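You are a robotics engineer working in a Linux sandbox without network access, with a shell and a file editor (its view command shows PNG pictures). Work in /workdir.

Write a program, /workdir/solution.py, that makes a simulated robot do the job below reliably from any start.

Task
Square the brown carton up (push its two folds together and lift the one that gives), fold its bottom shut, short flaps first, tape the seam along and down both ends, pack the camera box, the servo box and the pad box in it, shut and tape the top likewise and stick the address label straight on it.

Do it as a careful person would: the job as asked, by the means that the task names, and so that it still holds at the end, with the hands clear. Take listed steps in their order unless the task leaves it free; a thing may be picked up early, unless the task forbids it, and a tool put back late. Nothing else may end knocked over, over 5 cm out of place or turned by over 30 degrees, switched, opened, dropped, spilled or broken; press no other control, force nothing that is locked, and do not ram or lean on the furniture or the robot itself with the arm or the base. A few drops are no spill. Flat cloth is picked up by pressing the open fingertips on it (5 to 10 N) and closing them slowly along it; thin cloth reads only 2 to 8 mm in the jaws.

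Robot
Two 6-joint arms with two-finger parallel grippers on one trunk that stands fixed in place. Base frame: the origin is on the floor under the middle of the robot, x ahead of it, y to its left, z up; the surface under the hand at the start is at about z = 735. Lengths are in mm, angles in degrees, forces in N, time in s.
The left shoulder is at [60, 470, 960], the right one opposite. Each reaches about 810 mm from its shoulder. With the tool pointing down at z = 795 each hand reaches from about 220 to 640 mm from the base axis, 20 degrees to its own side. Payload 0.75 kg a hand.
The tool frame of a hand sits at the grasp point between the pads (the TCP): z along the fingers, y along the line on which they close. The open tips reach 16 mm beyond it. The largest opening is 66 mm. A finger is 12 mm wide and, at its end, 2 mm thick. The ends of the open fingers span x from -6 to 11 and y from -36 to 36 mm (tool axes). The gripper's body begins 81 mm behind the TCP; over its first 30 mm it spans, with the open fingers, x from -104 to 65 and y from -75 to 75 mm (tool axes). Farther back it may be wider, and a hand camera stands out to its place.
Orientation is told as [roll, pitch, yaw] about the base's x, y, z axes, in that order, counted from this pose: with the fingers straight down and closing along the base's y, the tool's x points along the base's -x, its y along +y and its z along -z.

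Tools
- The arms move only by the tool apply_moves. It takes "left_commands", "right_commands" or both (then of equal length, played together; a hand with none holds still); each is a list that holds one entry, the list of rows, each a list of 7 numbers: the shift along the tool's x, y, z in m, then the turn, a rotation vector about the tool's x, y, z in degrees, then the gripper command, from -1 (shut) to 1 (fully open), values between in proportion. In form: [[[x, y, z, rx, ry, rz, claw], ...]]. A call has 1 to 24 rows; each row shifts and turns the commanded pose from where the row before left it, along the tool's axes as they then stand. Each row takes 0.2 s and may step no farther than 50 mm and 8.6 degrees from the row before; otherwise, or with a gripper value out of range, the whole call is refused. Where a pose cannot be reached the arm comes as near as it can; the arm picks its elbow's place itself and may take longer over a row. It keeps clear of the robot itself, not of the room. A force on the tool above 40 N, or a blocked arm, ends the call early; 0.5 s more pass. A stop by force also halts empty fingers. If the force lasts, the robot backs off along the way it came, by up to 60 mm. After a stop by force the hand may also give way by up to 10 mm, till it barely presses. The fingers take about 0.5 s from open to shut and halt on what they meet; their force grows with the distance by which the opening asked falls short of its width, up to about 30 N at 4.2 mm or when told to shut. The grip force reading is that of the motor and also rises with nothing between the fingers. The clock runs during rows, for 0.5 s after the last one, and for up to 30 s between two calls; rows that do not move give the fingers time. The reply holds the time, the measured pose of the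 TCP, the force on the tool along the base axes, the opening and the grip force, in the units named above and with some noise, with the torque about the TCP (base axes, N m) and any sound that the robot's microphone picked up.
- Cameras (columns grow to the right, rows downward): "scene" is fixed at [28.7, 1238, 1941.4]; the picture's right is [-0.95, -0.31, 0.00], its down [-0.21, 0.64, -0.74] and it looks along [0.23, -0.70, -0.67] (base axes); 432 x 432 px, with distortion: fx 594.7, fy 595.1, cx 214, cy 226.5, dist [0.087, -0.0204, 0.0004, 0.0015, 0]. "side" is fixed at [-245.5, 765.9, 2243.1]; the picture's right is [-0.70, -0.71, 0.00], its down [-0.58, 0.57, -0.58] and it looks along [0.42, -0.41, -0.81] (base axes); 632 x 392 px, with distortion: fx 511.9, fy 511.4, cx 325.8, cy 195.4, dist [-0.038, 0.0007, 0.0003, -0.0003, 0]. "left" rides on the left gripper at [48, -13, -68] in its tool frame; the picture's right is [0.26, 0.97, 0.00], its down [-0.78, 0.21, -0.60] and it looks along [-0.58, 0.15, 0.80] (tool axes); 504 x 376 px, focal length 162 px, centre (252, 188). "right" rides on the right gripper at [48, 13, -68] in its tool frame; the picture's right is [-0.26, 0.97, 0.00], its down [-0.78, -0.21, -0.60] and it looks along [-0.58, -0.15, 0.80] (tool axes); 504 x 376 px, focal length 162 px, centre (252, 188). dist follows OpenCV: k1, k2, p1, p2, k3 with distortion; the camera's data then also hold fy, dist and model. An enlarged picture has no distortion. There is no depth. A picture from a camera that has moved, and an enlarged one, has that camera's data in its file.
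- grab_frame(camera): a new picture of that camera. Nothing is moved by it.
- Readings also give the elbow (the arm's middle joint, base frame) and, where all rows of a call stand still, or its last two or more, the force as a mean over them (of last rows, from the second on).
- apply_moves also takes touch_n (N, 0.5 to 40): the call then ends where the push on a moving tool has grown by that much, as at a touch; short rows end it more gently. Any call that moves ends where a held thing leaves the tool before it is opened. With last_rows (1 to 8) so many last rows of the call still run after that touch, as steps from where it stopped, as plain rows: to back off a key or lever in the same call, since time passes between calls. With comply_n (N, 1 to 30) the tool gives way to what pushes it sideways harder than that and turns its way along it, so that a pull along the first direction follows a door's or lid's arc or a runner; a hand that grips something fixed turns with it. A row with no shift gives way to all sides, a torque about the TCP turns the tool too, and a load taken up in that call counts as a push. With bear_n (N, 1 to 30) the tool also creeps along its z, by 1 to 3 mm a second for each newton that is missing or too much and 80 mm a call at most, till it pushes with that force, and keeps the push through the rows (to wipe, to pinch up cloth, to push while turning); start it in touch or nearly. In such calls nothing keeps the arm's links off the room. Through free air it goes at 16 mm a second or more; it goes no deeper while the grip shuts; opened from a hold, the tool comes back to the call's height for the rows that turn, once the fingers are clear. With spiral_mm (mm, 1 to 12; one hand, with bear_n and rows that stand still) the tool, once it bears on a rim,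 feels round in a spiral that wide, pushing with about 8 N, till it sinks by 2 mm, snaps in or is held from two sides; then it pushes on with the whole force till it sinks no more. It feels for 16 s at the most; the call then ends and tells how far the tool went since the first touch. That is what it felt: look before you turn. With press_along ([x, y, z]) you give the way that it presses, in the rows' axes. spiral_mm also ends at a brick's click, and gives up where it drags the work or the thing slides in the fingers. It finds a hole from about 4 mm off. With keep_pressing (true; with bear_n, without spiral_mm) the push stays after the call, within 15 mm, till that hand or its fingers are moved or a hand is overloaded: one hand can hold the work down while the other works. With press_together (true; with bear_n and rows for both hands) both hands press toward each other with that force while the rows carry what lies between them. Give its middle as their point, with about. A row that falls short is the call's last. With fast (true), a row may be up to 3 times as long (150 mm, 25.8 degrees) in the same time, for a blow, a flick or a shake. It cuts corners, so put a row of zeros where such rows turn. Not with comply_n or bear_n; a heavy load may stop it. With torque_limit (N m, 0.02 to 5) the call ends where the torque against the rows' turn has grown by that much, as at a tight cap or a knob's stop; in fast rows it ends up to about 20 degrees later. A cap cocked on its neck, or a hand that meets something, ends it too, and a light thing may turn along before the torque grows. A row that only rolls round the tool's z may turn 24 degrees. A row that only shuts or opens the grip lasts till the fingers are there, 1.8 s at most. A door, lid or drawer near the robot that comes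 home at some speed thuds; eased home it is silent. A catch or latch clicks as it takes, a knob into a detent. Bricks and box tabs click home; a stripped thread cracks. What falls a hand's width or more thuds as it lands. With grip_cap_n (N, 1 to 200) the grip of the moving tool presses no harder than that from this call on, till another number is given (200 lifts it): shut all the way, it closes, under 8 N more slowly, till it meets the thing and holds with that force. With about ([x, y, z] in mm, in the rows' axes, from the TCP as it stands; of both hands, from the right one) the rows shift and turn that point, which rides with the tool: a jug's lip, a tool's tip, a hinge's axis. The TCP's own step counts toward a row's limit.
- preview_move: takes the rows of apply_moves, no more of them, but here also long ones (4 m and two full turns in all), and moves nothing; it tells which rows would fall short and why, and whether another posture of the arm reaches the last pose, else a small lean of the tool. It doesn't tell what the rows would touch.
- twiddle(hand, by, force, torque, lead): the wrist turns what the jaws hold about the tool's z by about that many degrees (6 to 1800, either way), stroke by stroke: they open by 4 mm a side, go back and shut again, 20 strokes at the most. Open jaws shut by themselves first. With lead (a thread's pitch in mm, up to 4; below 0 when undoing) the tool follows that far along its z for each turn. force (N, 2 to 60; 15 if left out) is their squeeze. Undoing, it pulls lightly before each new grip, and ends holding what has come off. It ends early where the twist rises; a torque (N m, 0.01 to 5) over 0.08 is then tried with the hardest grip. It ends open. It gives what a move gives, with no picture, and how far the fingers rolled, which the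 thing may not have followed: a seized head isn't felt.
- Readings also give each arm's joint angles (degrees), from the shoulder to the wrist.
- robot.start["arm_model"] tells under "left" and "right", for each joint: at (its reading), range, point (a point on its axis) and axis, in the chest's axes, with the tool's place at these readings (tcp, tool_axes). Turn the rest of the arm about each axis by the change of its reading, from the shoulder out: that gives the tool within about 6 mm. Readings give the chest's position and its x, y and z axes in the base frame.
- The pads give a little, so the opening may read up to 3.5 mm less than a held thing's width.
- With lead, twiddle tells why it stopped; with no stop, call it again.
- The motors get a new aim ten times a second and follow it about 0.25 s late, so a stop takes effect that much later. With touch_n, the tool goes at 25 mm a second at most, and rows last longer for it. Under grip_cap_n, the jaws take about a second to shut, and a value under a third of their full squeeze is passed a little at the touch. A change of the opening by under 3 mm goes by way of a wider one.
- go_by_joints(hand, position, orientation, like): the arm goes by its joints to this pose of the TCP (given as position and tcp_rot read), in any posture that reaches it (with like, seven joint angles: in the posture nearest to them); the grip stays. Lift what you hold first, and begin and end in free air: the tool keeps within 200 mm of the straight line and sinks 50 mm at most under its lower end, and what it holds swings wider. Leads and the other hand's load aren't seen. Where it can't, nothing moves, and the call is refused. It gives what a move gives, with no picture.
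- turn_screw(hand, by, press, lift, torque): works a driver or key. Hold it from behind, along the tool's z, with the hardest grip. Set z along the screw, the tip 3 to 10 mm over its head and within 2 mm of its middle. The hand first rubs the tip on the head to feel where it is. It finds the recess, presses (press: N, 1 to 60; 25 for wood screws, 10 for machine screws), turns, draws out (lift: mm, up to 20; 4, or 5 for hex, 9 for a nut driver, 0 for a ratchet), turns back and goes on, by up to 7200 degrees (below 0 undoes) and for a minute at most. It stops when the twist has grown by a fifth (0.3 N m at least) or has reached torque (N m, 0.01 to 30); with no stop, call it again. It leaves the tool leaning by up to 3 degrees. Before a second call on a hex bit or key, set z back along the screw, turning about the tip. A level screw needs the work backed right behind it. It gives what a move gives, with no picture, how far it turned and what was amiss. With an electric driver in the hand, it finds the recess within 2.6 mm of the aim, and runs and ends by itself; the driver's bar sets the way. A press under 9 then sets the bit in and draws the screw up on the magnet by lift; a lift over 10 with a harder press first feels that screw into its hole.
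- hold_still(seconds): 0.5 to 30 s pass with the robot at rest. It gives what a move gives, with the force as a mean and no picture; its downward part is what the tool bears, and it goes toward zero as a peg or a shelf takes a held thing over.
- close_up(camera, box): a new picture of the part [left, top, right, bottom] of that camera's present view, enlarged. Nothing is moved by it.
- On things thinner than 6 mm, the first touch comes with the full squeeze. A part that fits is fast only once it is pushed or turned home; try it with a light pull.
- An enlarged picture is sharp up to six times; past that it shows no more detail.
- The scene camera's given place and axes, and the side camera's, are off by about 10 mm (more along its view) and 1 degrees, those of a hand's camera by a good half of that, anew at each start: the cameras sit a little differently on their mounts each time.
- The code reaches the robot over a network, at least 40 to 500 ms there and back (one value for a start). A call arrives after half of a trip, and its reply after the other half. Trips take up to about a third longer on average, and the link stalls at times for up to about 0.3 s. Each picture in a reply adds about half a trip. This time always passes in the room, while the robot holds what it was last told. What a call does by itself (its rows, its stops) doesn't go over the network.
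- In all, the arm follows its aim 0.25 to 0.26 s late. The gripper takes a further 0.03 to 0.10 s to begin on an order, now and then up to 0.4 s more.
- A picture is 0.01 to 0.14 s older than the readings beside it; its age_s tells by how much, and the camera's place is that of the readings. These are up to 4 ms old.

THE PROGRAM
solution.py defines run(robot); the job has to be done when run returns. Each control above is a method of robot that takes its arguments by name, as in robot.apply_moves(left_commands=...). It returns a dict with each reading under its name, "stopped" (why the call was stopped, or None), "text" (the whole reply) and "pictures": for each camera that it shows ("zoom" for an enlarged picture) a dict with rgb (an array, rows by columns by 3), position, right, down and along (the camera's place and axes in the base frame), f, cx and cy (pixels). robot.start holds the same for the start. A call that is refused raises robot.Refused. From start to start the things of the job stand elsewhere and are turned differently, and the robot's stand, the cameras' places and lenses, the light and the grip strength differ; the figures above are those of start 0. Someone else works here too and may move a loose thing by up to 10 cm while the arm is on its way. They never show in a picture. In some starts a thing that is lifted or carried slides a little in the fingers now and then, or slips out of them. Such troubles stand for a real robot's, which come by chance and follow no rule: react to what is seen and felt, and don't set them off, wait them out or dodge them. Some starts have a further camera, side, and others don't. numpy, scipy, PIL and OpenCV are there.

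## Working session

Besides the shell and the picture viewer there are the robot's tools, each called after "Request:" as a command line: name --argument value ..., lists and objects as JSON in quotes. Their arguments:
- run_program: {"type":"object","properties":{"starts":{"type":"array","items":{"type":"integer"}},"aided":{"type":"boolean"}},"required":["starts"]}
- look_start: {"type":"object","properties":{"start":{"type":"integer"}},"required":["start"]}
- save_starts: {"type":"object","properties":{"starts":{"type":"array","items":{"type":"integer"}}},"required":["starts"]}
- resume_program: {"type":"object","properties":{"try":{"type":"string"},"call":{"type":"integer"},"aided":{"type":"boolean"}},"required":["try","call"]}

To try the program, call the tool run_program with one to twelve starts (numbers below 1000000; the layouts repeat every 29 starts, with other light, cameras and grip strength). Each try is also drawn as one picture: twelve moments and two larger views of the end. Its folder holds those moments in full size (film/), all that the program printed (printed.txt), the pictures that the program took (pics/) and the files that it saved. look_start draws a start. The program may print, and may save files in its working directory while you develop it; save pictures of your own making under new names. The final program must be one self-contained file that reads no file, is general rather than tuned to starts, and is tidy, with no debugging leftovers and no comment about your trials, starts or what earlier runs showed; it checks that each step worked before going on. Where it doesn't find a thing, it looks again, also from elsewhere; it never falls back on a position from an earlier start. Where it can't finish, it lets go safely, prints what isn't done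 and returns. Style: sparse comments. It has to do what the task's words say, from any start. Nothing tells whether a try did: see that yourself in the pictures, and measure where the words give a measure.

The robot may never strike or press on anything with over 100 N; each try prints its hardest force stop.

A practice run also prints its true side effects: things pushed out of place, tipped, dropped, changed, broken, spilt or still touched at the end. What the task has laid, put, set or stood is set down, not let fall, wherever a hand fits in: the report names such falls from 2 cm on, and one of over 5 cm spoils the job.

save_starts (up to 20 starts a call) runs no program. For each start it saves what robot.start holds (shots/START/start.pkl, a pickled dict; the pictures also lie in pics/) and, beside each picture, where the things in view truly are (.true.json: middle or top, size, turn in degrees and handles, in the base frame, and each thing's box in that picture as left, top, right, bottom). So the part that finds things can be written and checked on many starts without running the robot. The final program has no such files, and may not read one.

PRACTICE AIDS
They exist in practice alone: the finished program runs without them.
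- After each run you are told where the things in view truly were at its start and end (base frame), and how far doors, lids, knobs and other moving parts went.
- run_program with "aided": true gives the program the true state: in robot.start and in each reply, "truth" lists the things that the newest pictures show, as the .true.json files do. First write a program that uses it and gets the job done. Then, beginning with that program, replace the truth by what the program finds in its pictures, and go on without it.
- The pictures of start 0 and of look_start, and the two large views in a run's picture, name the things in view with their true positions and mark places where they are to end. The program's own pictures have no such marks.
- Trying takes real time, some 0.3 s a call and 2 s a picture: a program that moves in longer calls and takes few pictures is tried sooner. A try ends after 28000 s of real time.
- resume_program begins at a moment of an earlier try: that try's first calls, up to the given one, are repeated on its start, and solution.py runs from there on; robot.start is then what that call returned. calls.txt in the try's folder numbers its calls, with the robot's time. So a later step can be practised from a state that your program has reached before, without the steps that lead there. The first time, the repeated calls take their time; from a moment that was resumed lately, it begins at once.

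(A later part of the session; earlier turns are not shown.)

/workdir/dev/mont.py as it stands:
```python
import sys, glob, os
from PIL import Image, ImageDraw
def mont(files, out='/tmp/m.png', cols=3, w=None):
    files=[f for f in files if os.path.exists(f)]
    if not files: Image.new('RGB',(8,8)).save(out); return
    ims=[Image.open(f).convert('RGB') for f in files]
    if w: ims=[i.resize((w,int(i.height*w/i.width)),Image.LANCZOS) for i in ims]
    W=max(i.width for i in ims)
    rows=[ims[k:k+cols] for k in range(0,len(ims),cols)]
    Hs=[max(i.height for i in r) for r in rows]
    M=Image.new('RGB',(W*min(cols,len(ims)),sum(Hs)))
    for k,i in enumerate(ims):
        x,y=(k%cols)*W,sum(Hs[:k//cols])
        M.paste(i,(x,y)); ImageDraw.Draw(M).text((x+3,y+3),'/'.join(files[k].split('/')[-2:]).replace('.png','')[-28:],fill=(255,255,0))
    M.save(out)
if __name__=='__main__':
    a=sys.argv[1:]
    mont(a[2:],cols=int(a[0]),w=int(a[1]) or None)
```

View /tmp/m1.png

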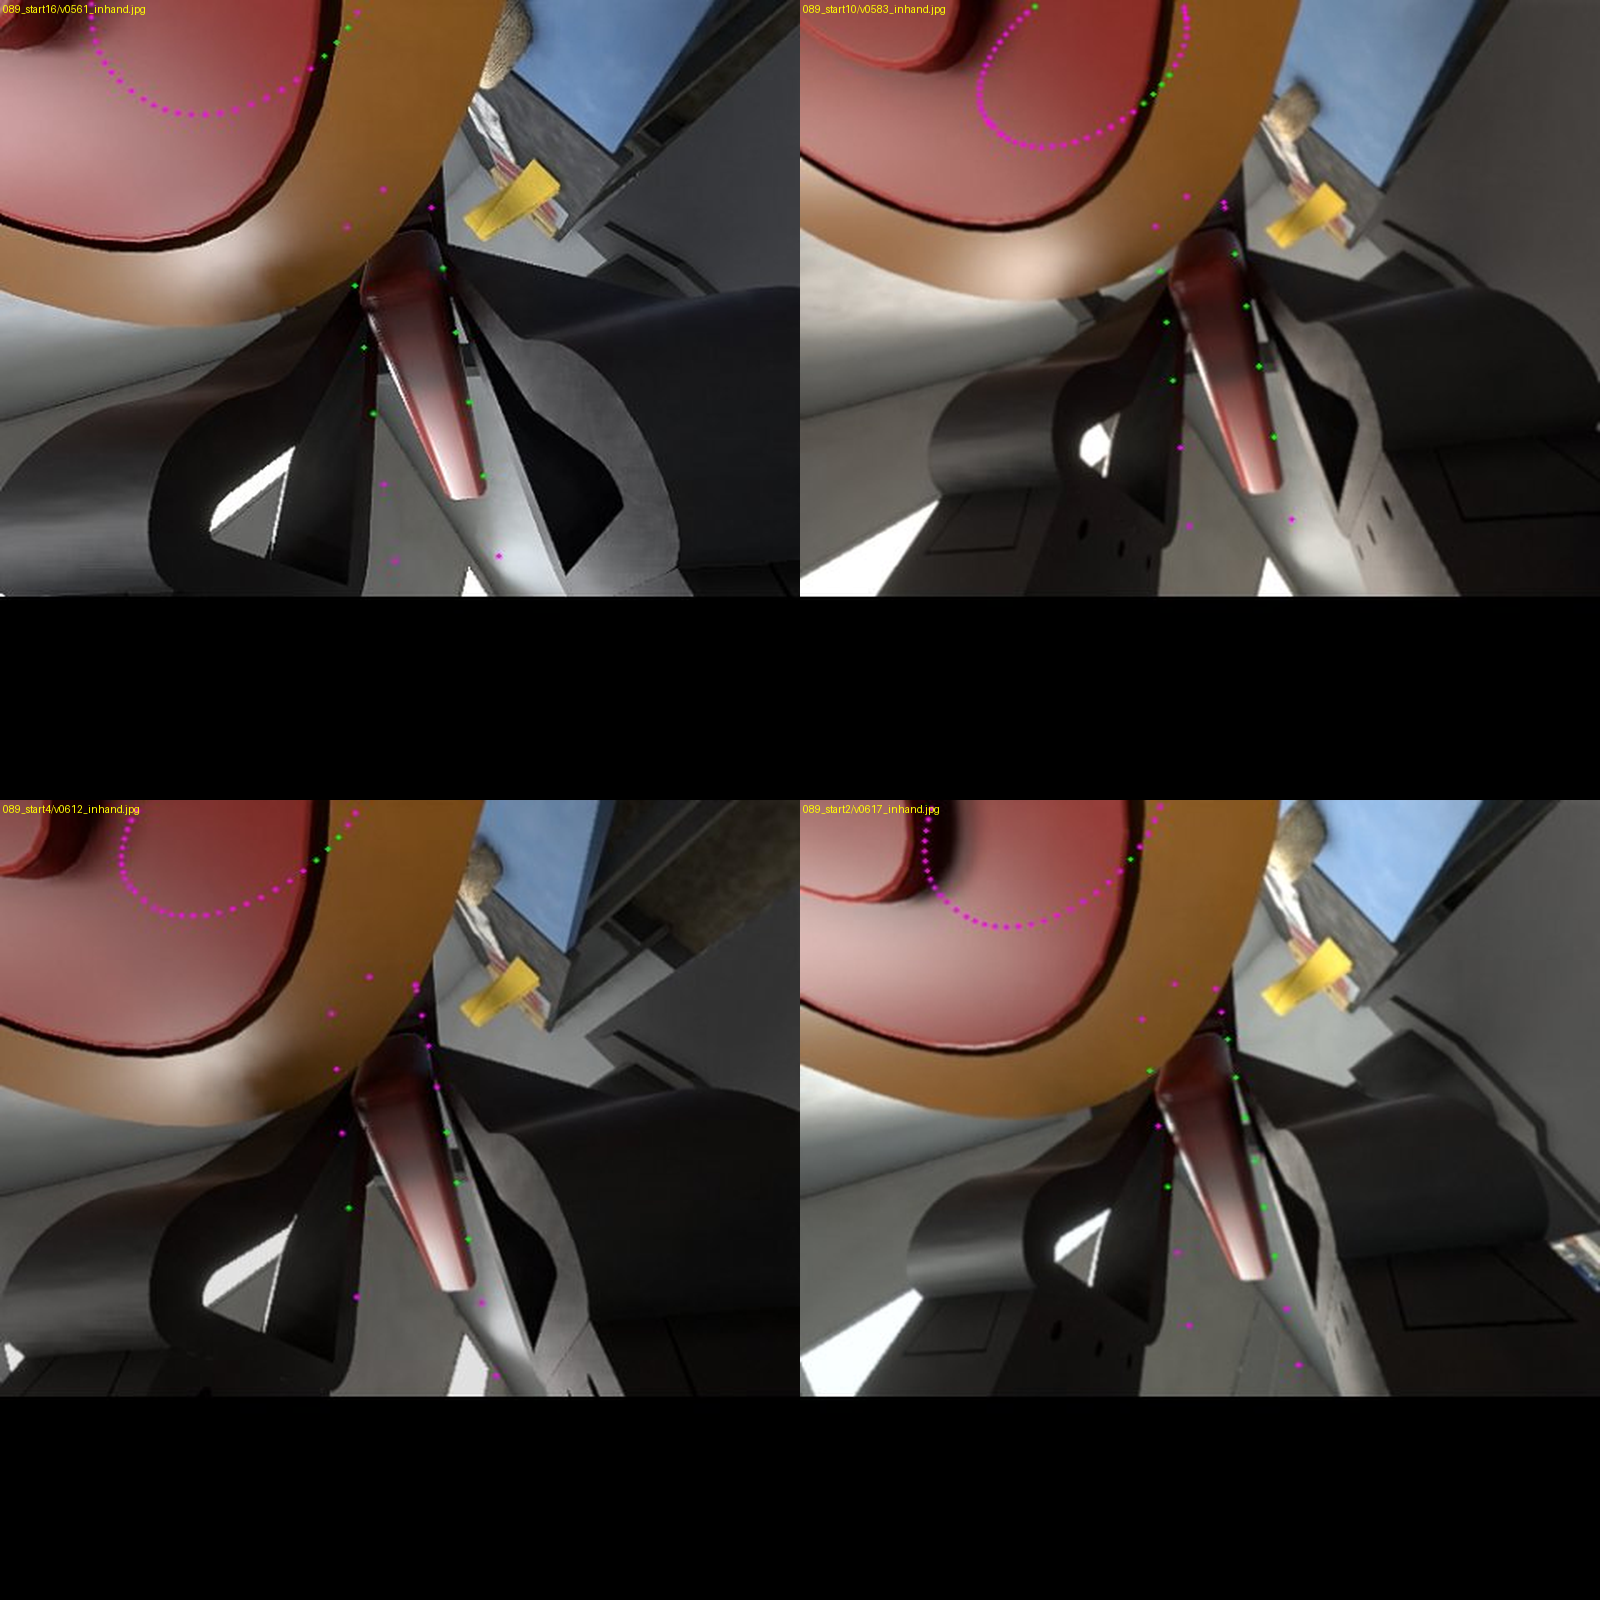

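View /tmp/m.png

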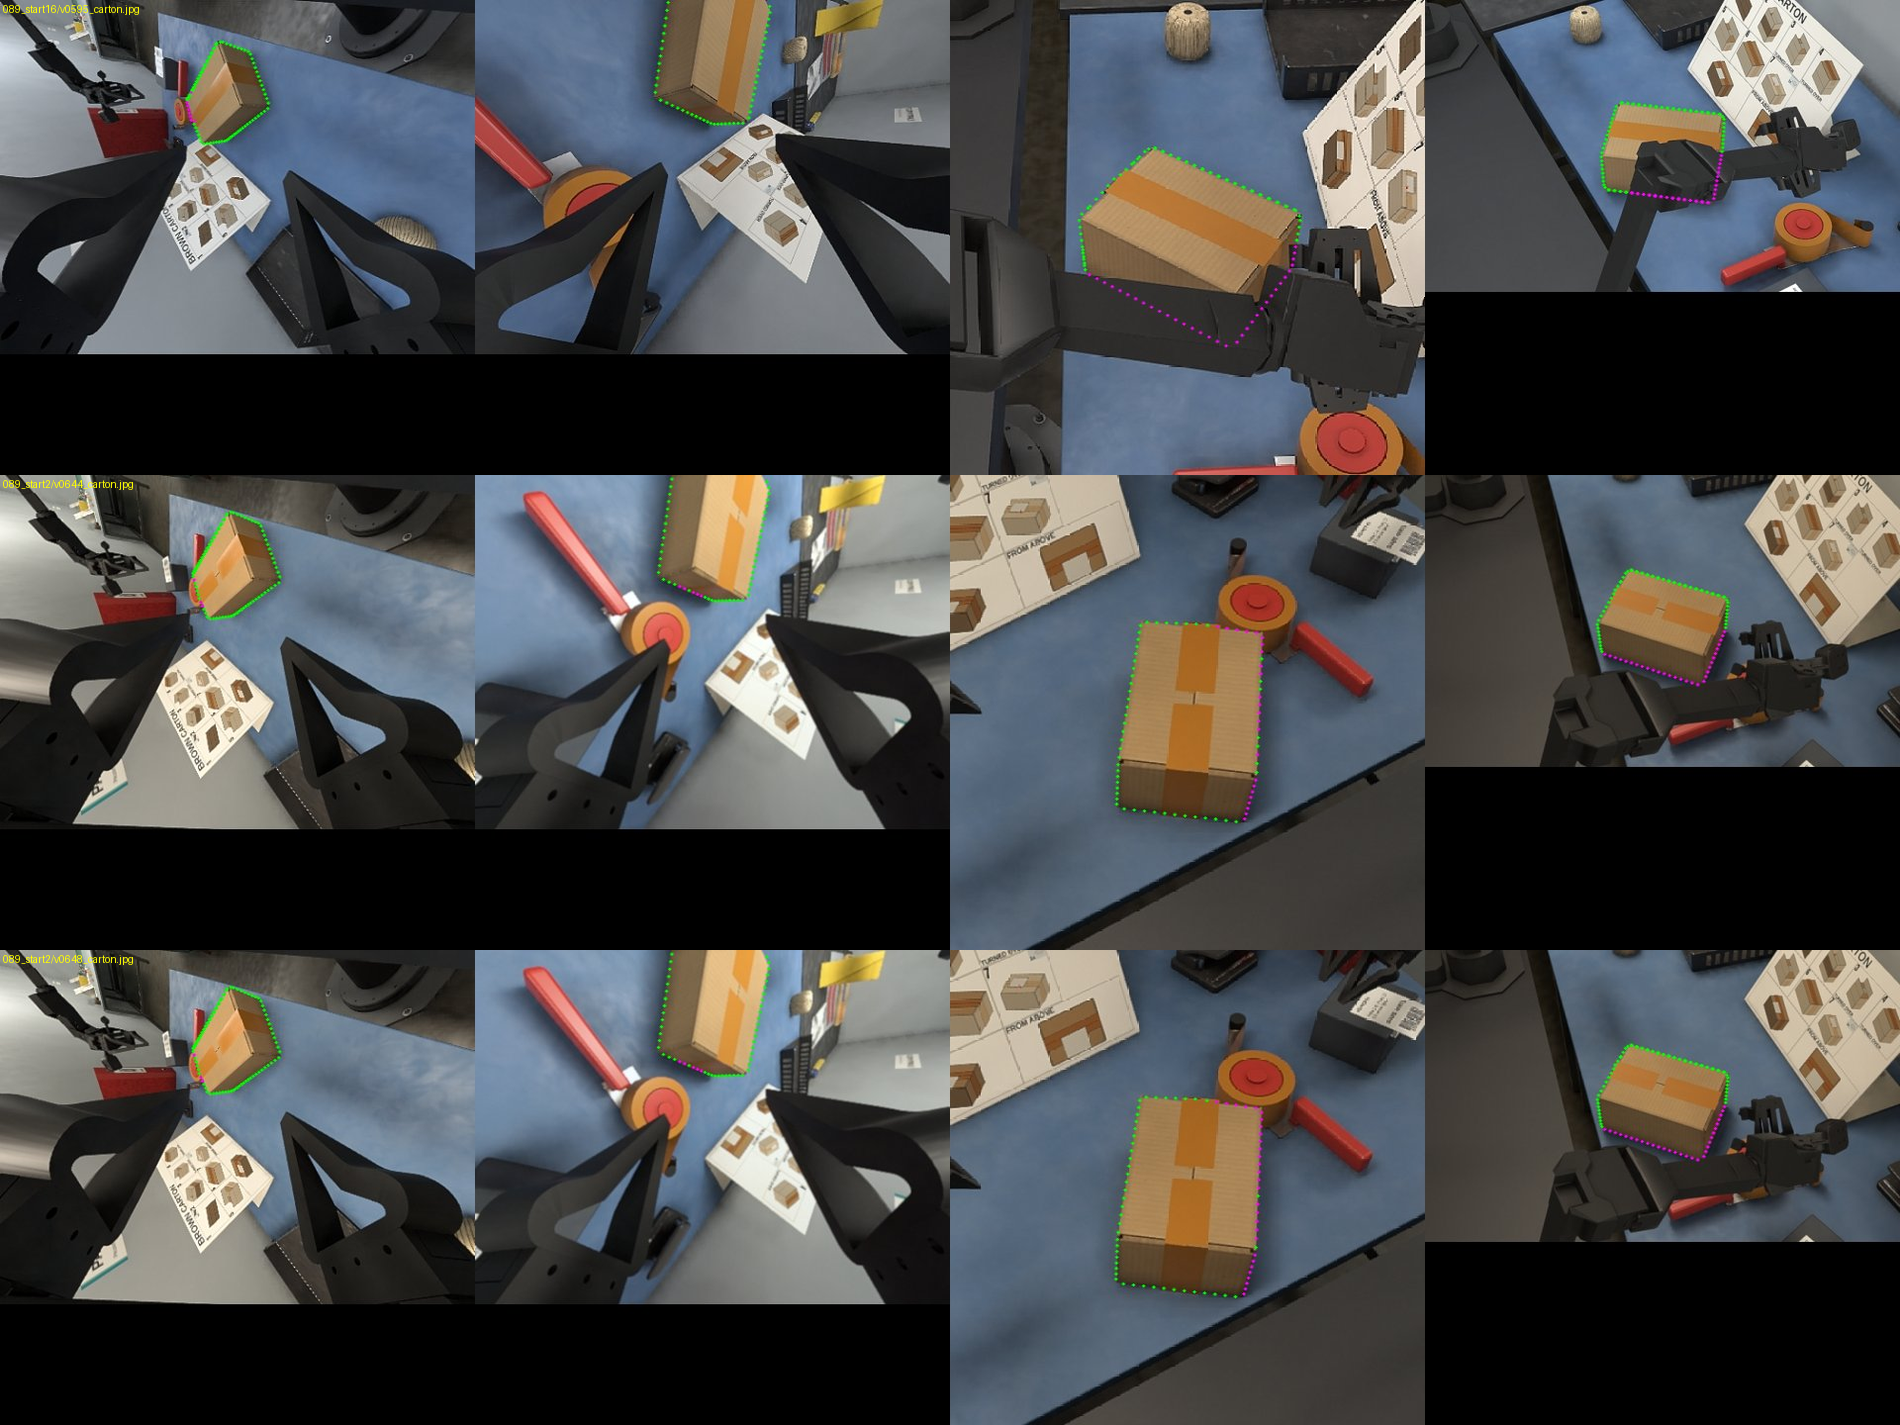

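```bash
cd /workdir && python3 - <<'E'
from PIL import Image
a=Image.open('runs/089_start16/v0595_carton.jpg'); b=Image.open('runs/089_start10/v0670_label.jpg'); c=Image.open('runs/089_start16/v0582_carton.jpg')
ims=[a.crop((1080,130,1240,250)),a.crop((1600,80,1760,200)),a.crop((160,20,320,140)),b.crop((1020,70,1180,190)),b.crop((1530,70,1690,190)),b.crop((170,0,330,120))]
o=Image.new('RGB',(1920,960))
for i,m in enumerate(ims): o.paste(m.resize((640,480),Image.BICUBIC),(640*(i%3),480*(i//3)))
o.save('/tmp/m.png')
E
ls shots/0/pics start0/pics; ls runs | grep -c .; ls runs/09*/pics | head
```

```text
shots/0/pics:
000_left.json
000_left.png
000_left.true.json
000_right.json
000_right.png
000_right.true.json
000_scene.json
000_scene.png
000_scene.true.json
000_side.json
000_side.png
000_side.true.json

start0/pics:
000_left.json
000_left.png
000_right.json
000_right.png
000_scene.json
000_scene.png
000_side.json
000_side.png
114
runs/090_start5/pics:
368_zoom.json
368_zoom.png
372_right.json
372_right.png
373_zoom.json
373_zoom.png
374_zoom.json
374_zoom.png
380_right.json
```

View /tmp/m.png

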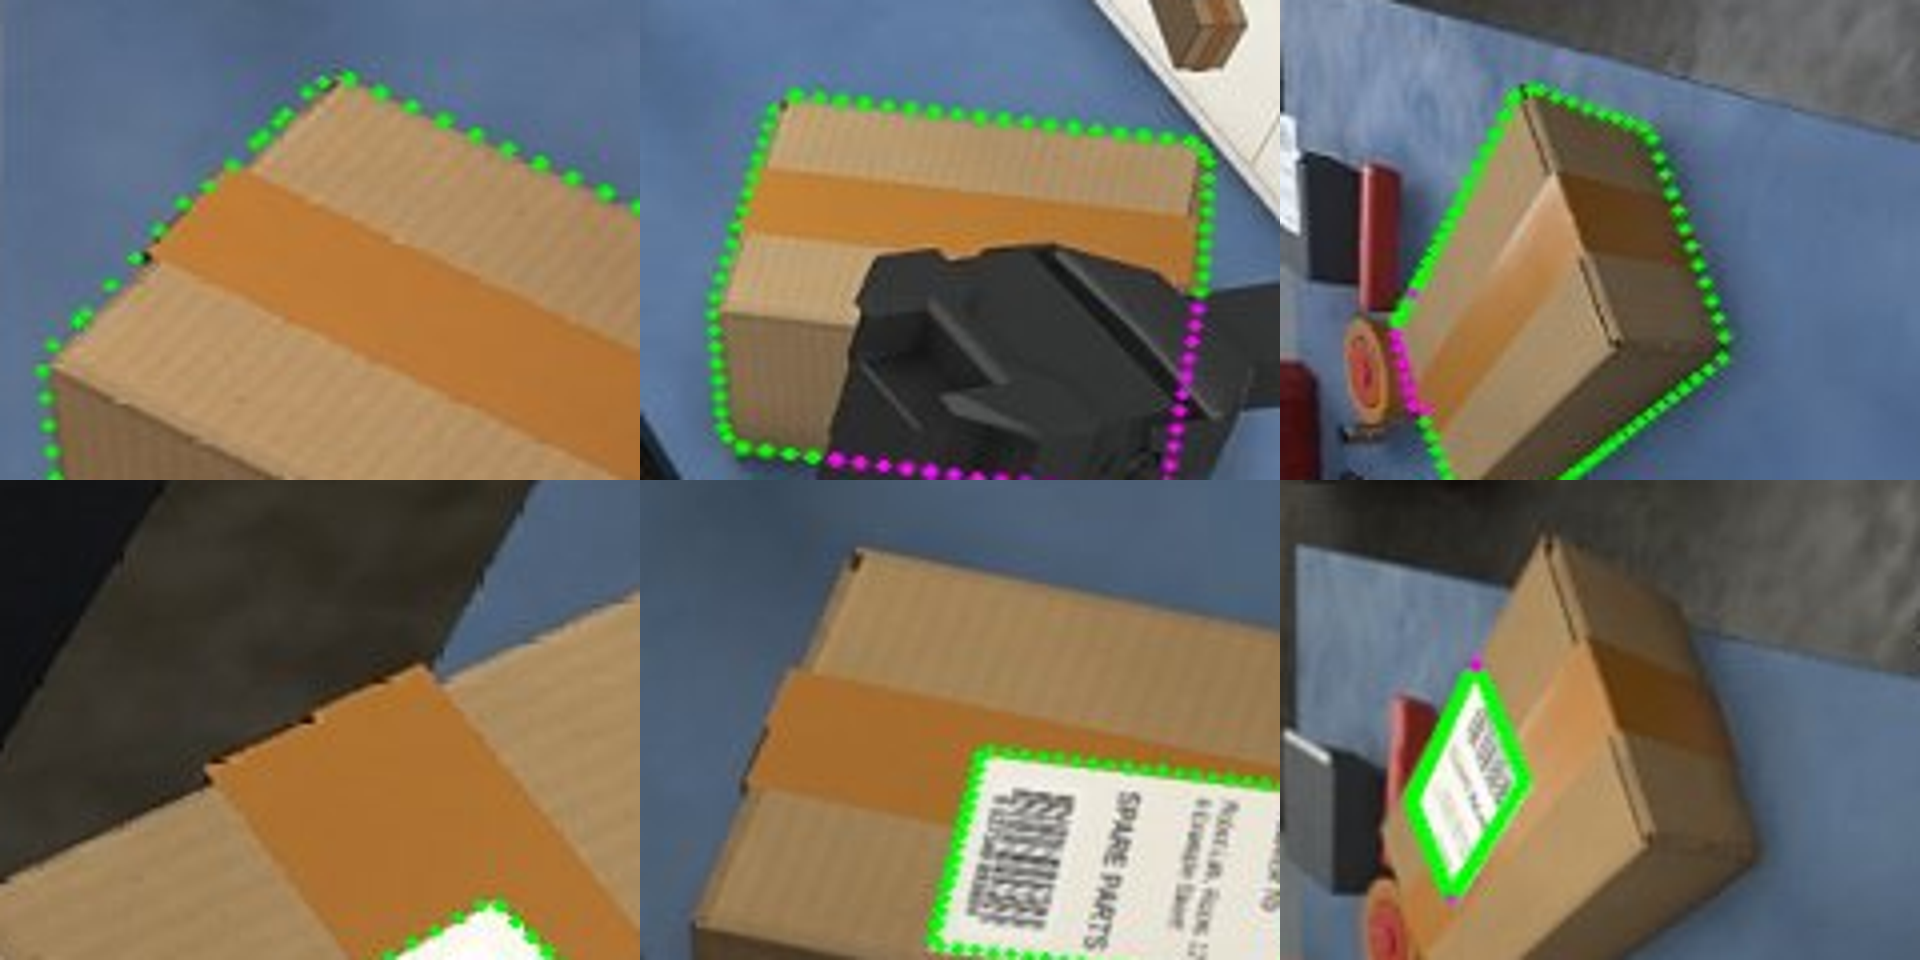

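```bash
cd /workdir && python3 - <<'E'
from PIL import Image
import glob
fs=[sorted(glob.glob(f'runs/089_start{s}/v*tape_gun.jpg'))[0] for s in (16,10,2,4)]
print(fs,[Image.open(f).size for f in fs])
E
python3 dev/mont.py 1 1900 runs/089_start16/v0*_tape_gun.jpg; ls runs/090_start5/pics | tr '\n' ' '
```

```text
['runs/089_start16/v0081_tape_gun.jpg', 'runs/089_start10/v0085_tape_gun.jpg', 'runs/089_start2/v0086_tape_gun.jpg', 'runs/089_start4/v0086_tape_gun.jpg'] [(1920, 480), (1920, 480), (1920, 480), (1920, 480)]
368_zoom.json 368_zoom.png 372_right.json 372_right.png 373_zoom.json 373_zoom.png 374_zoom.json 374_zoom.png 380_right.json 380_right.png 382_right.json 382_right.png 389_right.json 389_right.png 390_zoom.json 390_zoom.png 391_zoom.json 391_zoom.png 396_right.json 396_right.png 399_right.json 399_right.png 406_right.json 406_right.png 407_zoom.json 407_zoom.png 408_zoom.json 408_zoom.png 413_right.json 413_right.png 415_right.json 415_right.png 423_right.json 423_right.png 424_zoom.json 424_zoom.png 425_zoom.json 425_zoom.png 430_right.json 430_right.png 432_right.json 432_right.png 440_right.json 440_right.png 441_zoom.json 441_zoom.png 442_zoom.json 442_zoom.png 447_right.json 447_right.png 449_right.json 449_right.png 456_right.json 456_right.png 457_zoom.json 457_zoom.png 458_zoom.json 458_zoom.png 464_right.json 464_right.png 466_right.json 466_right.png 473_right.json 473_right.png 474_zoom.json 474_zoom.png 475_zoom.json 475_zoom.png 480_right.json 480_right.png 482_right.json 482_right.png 
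```

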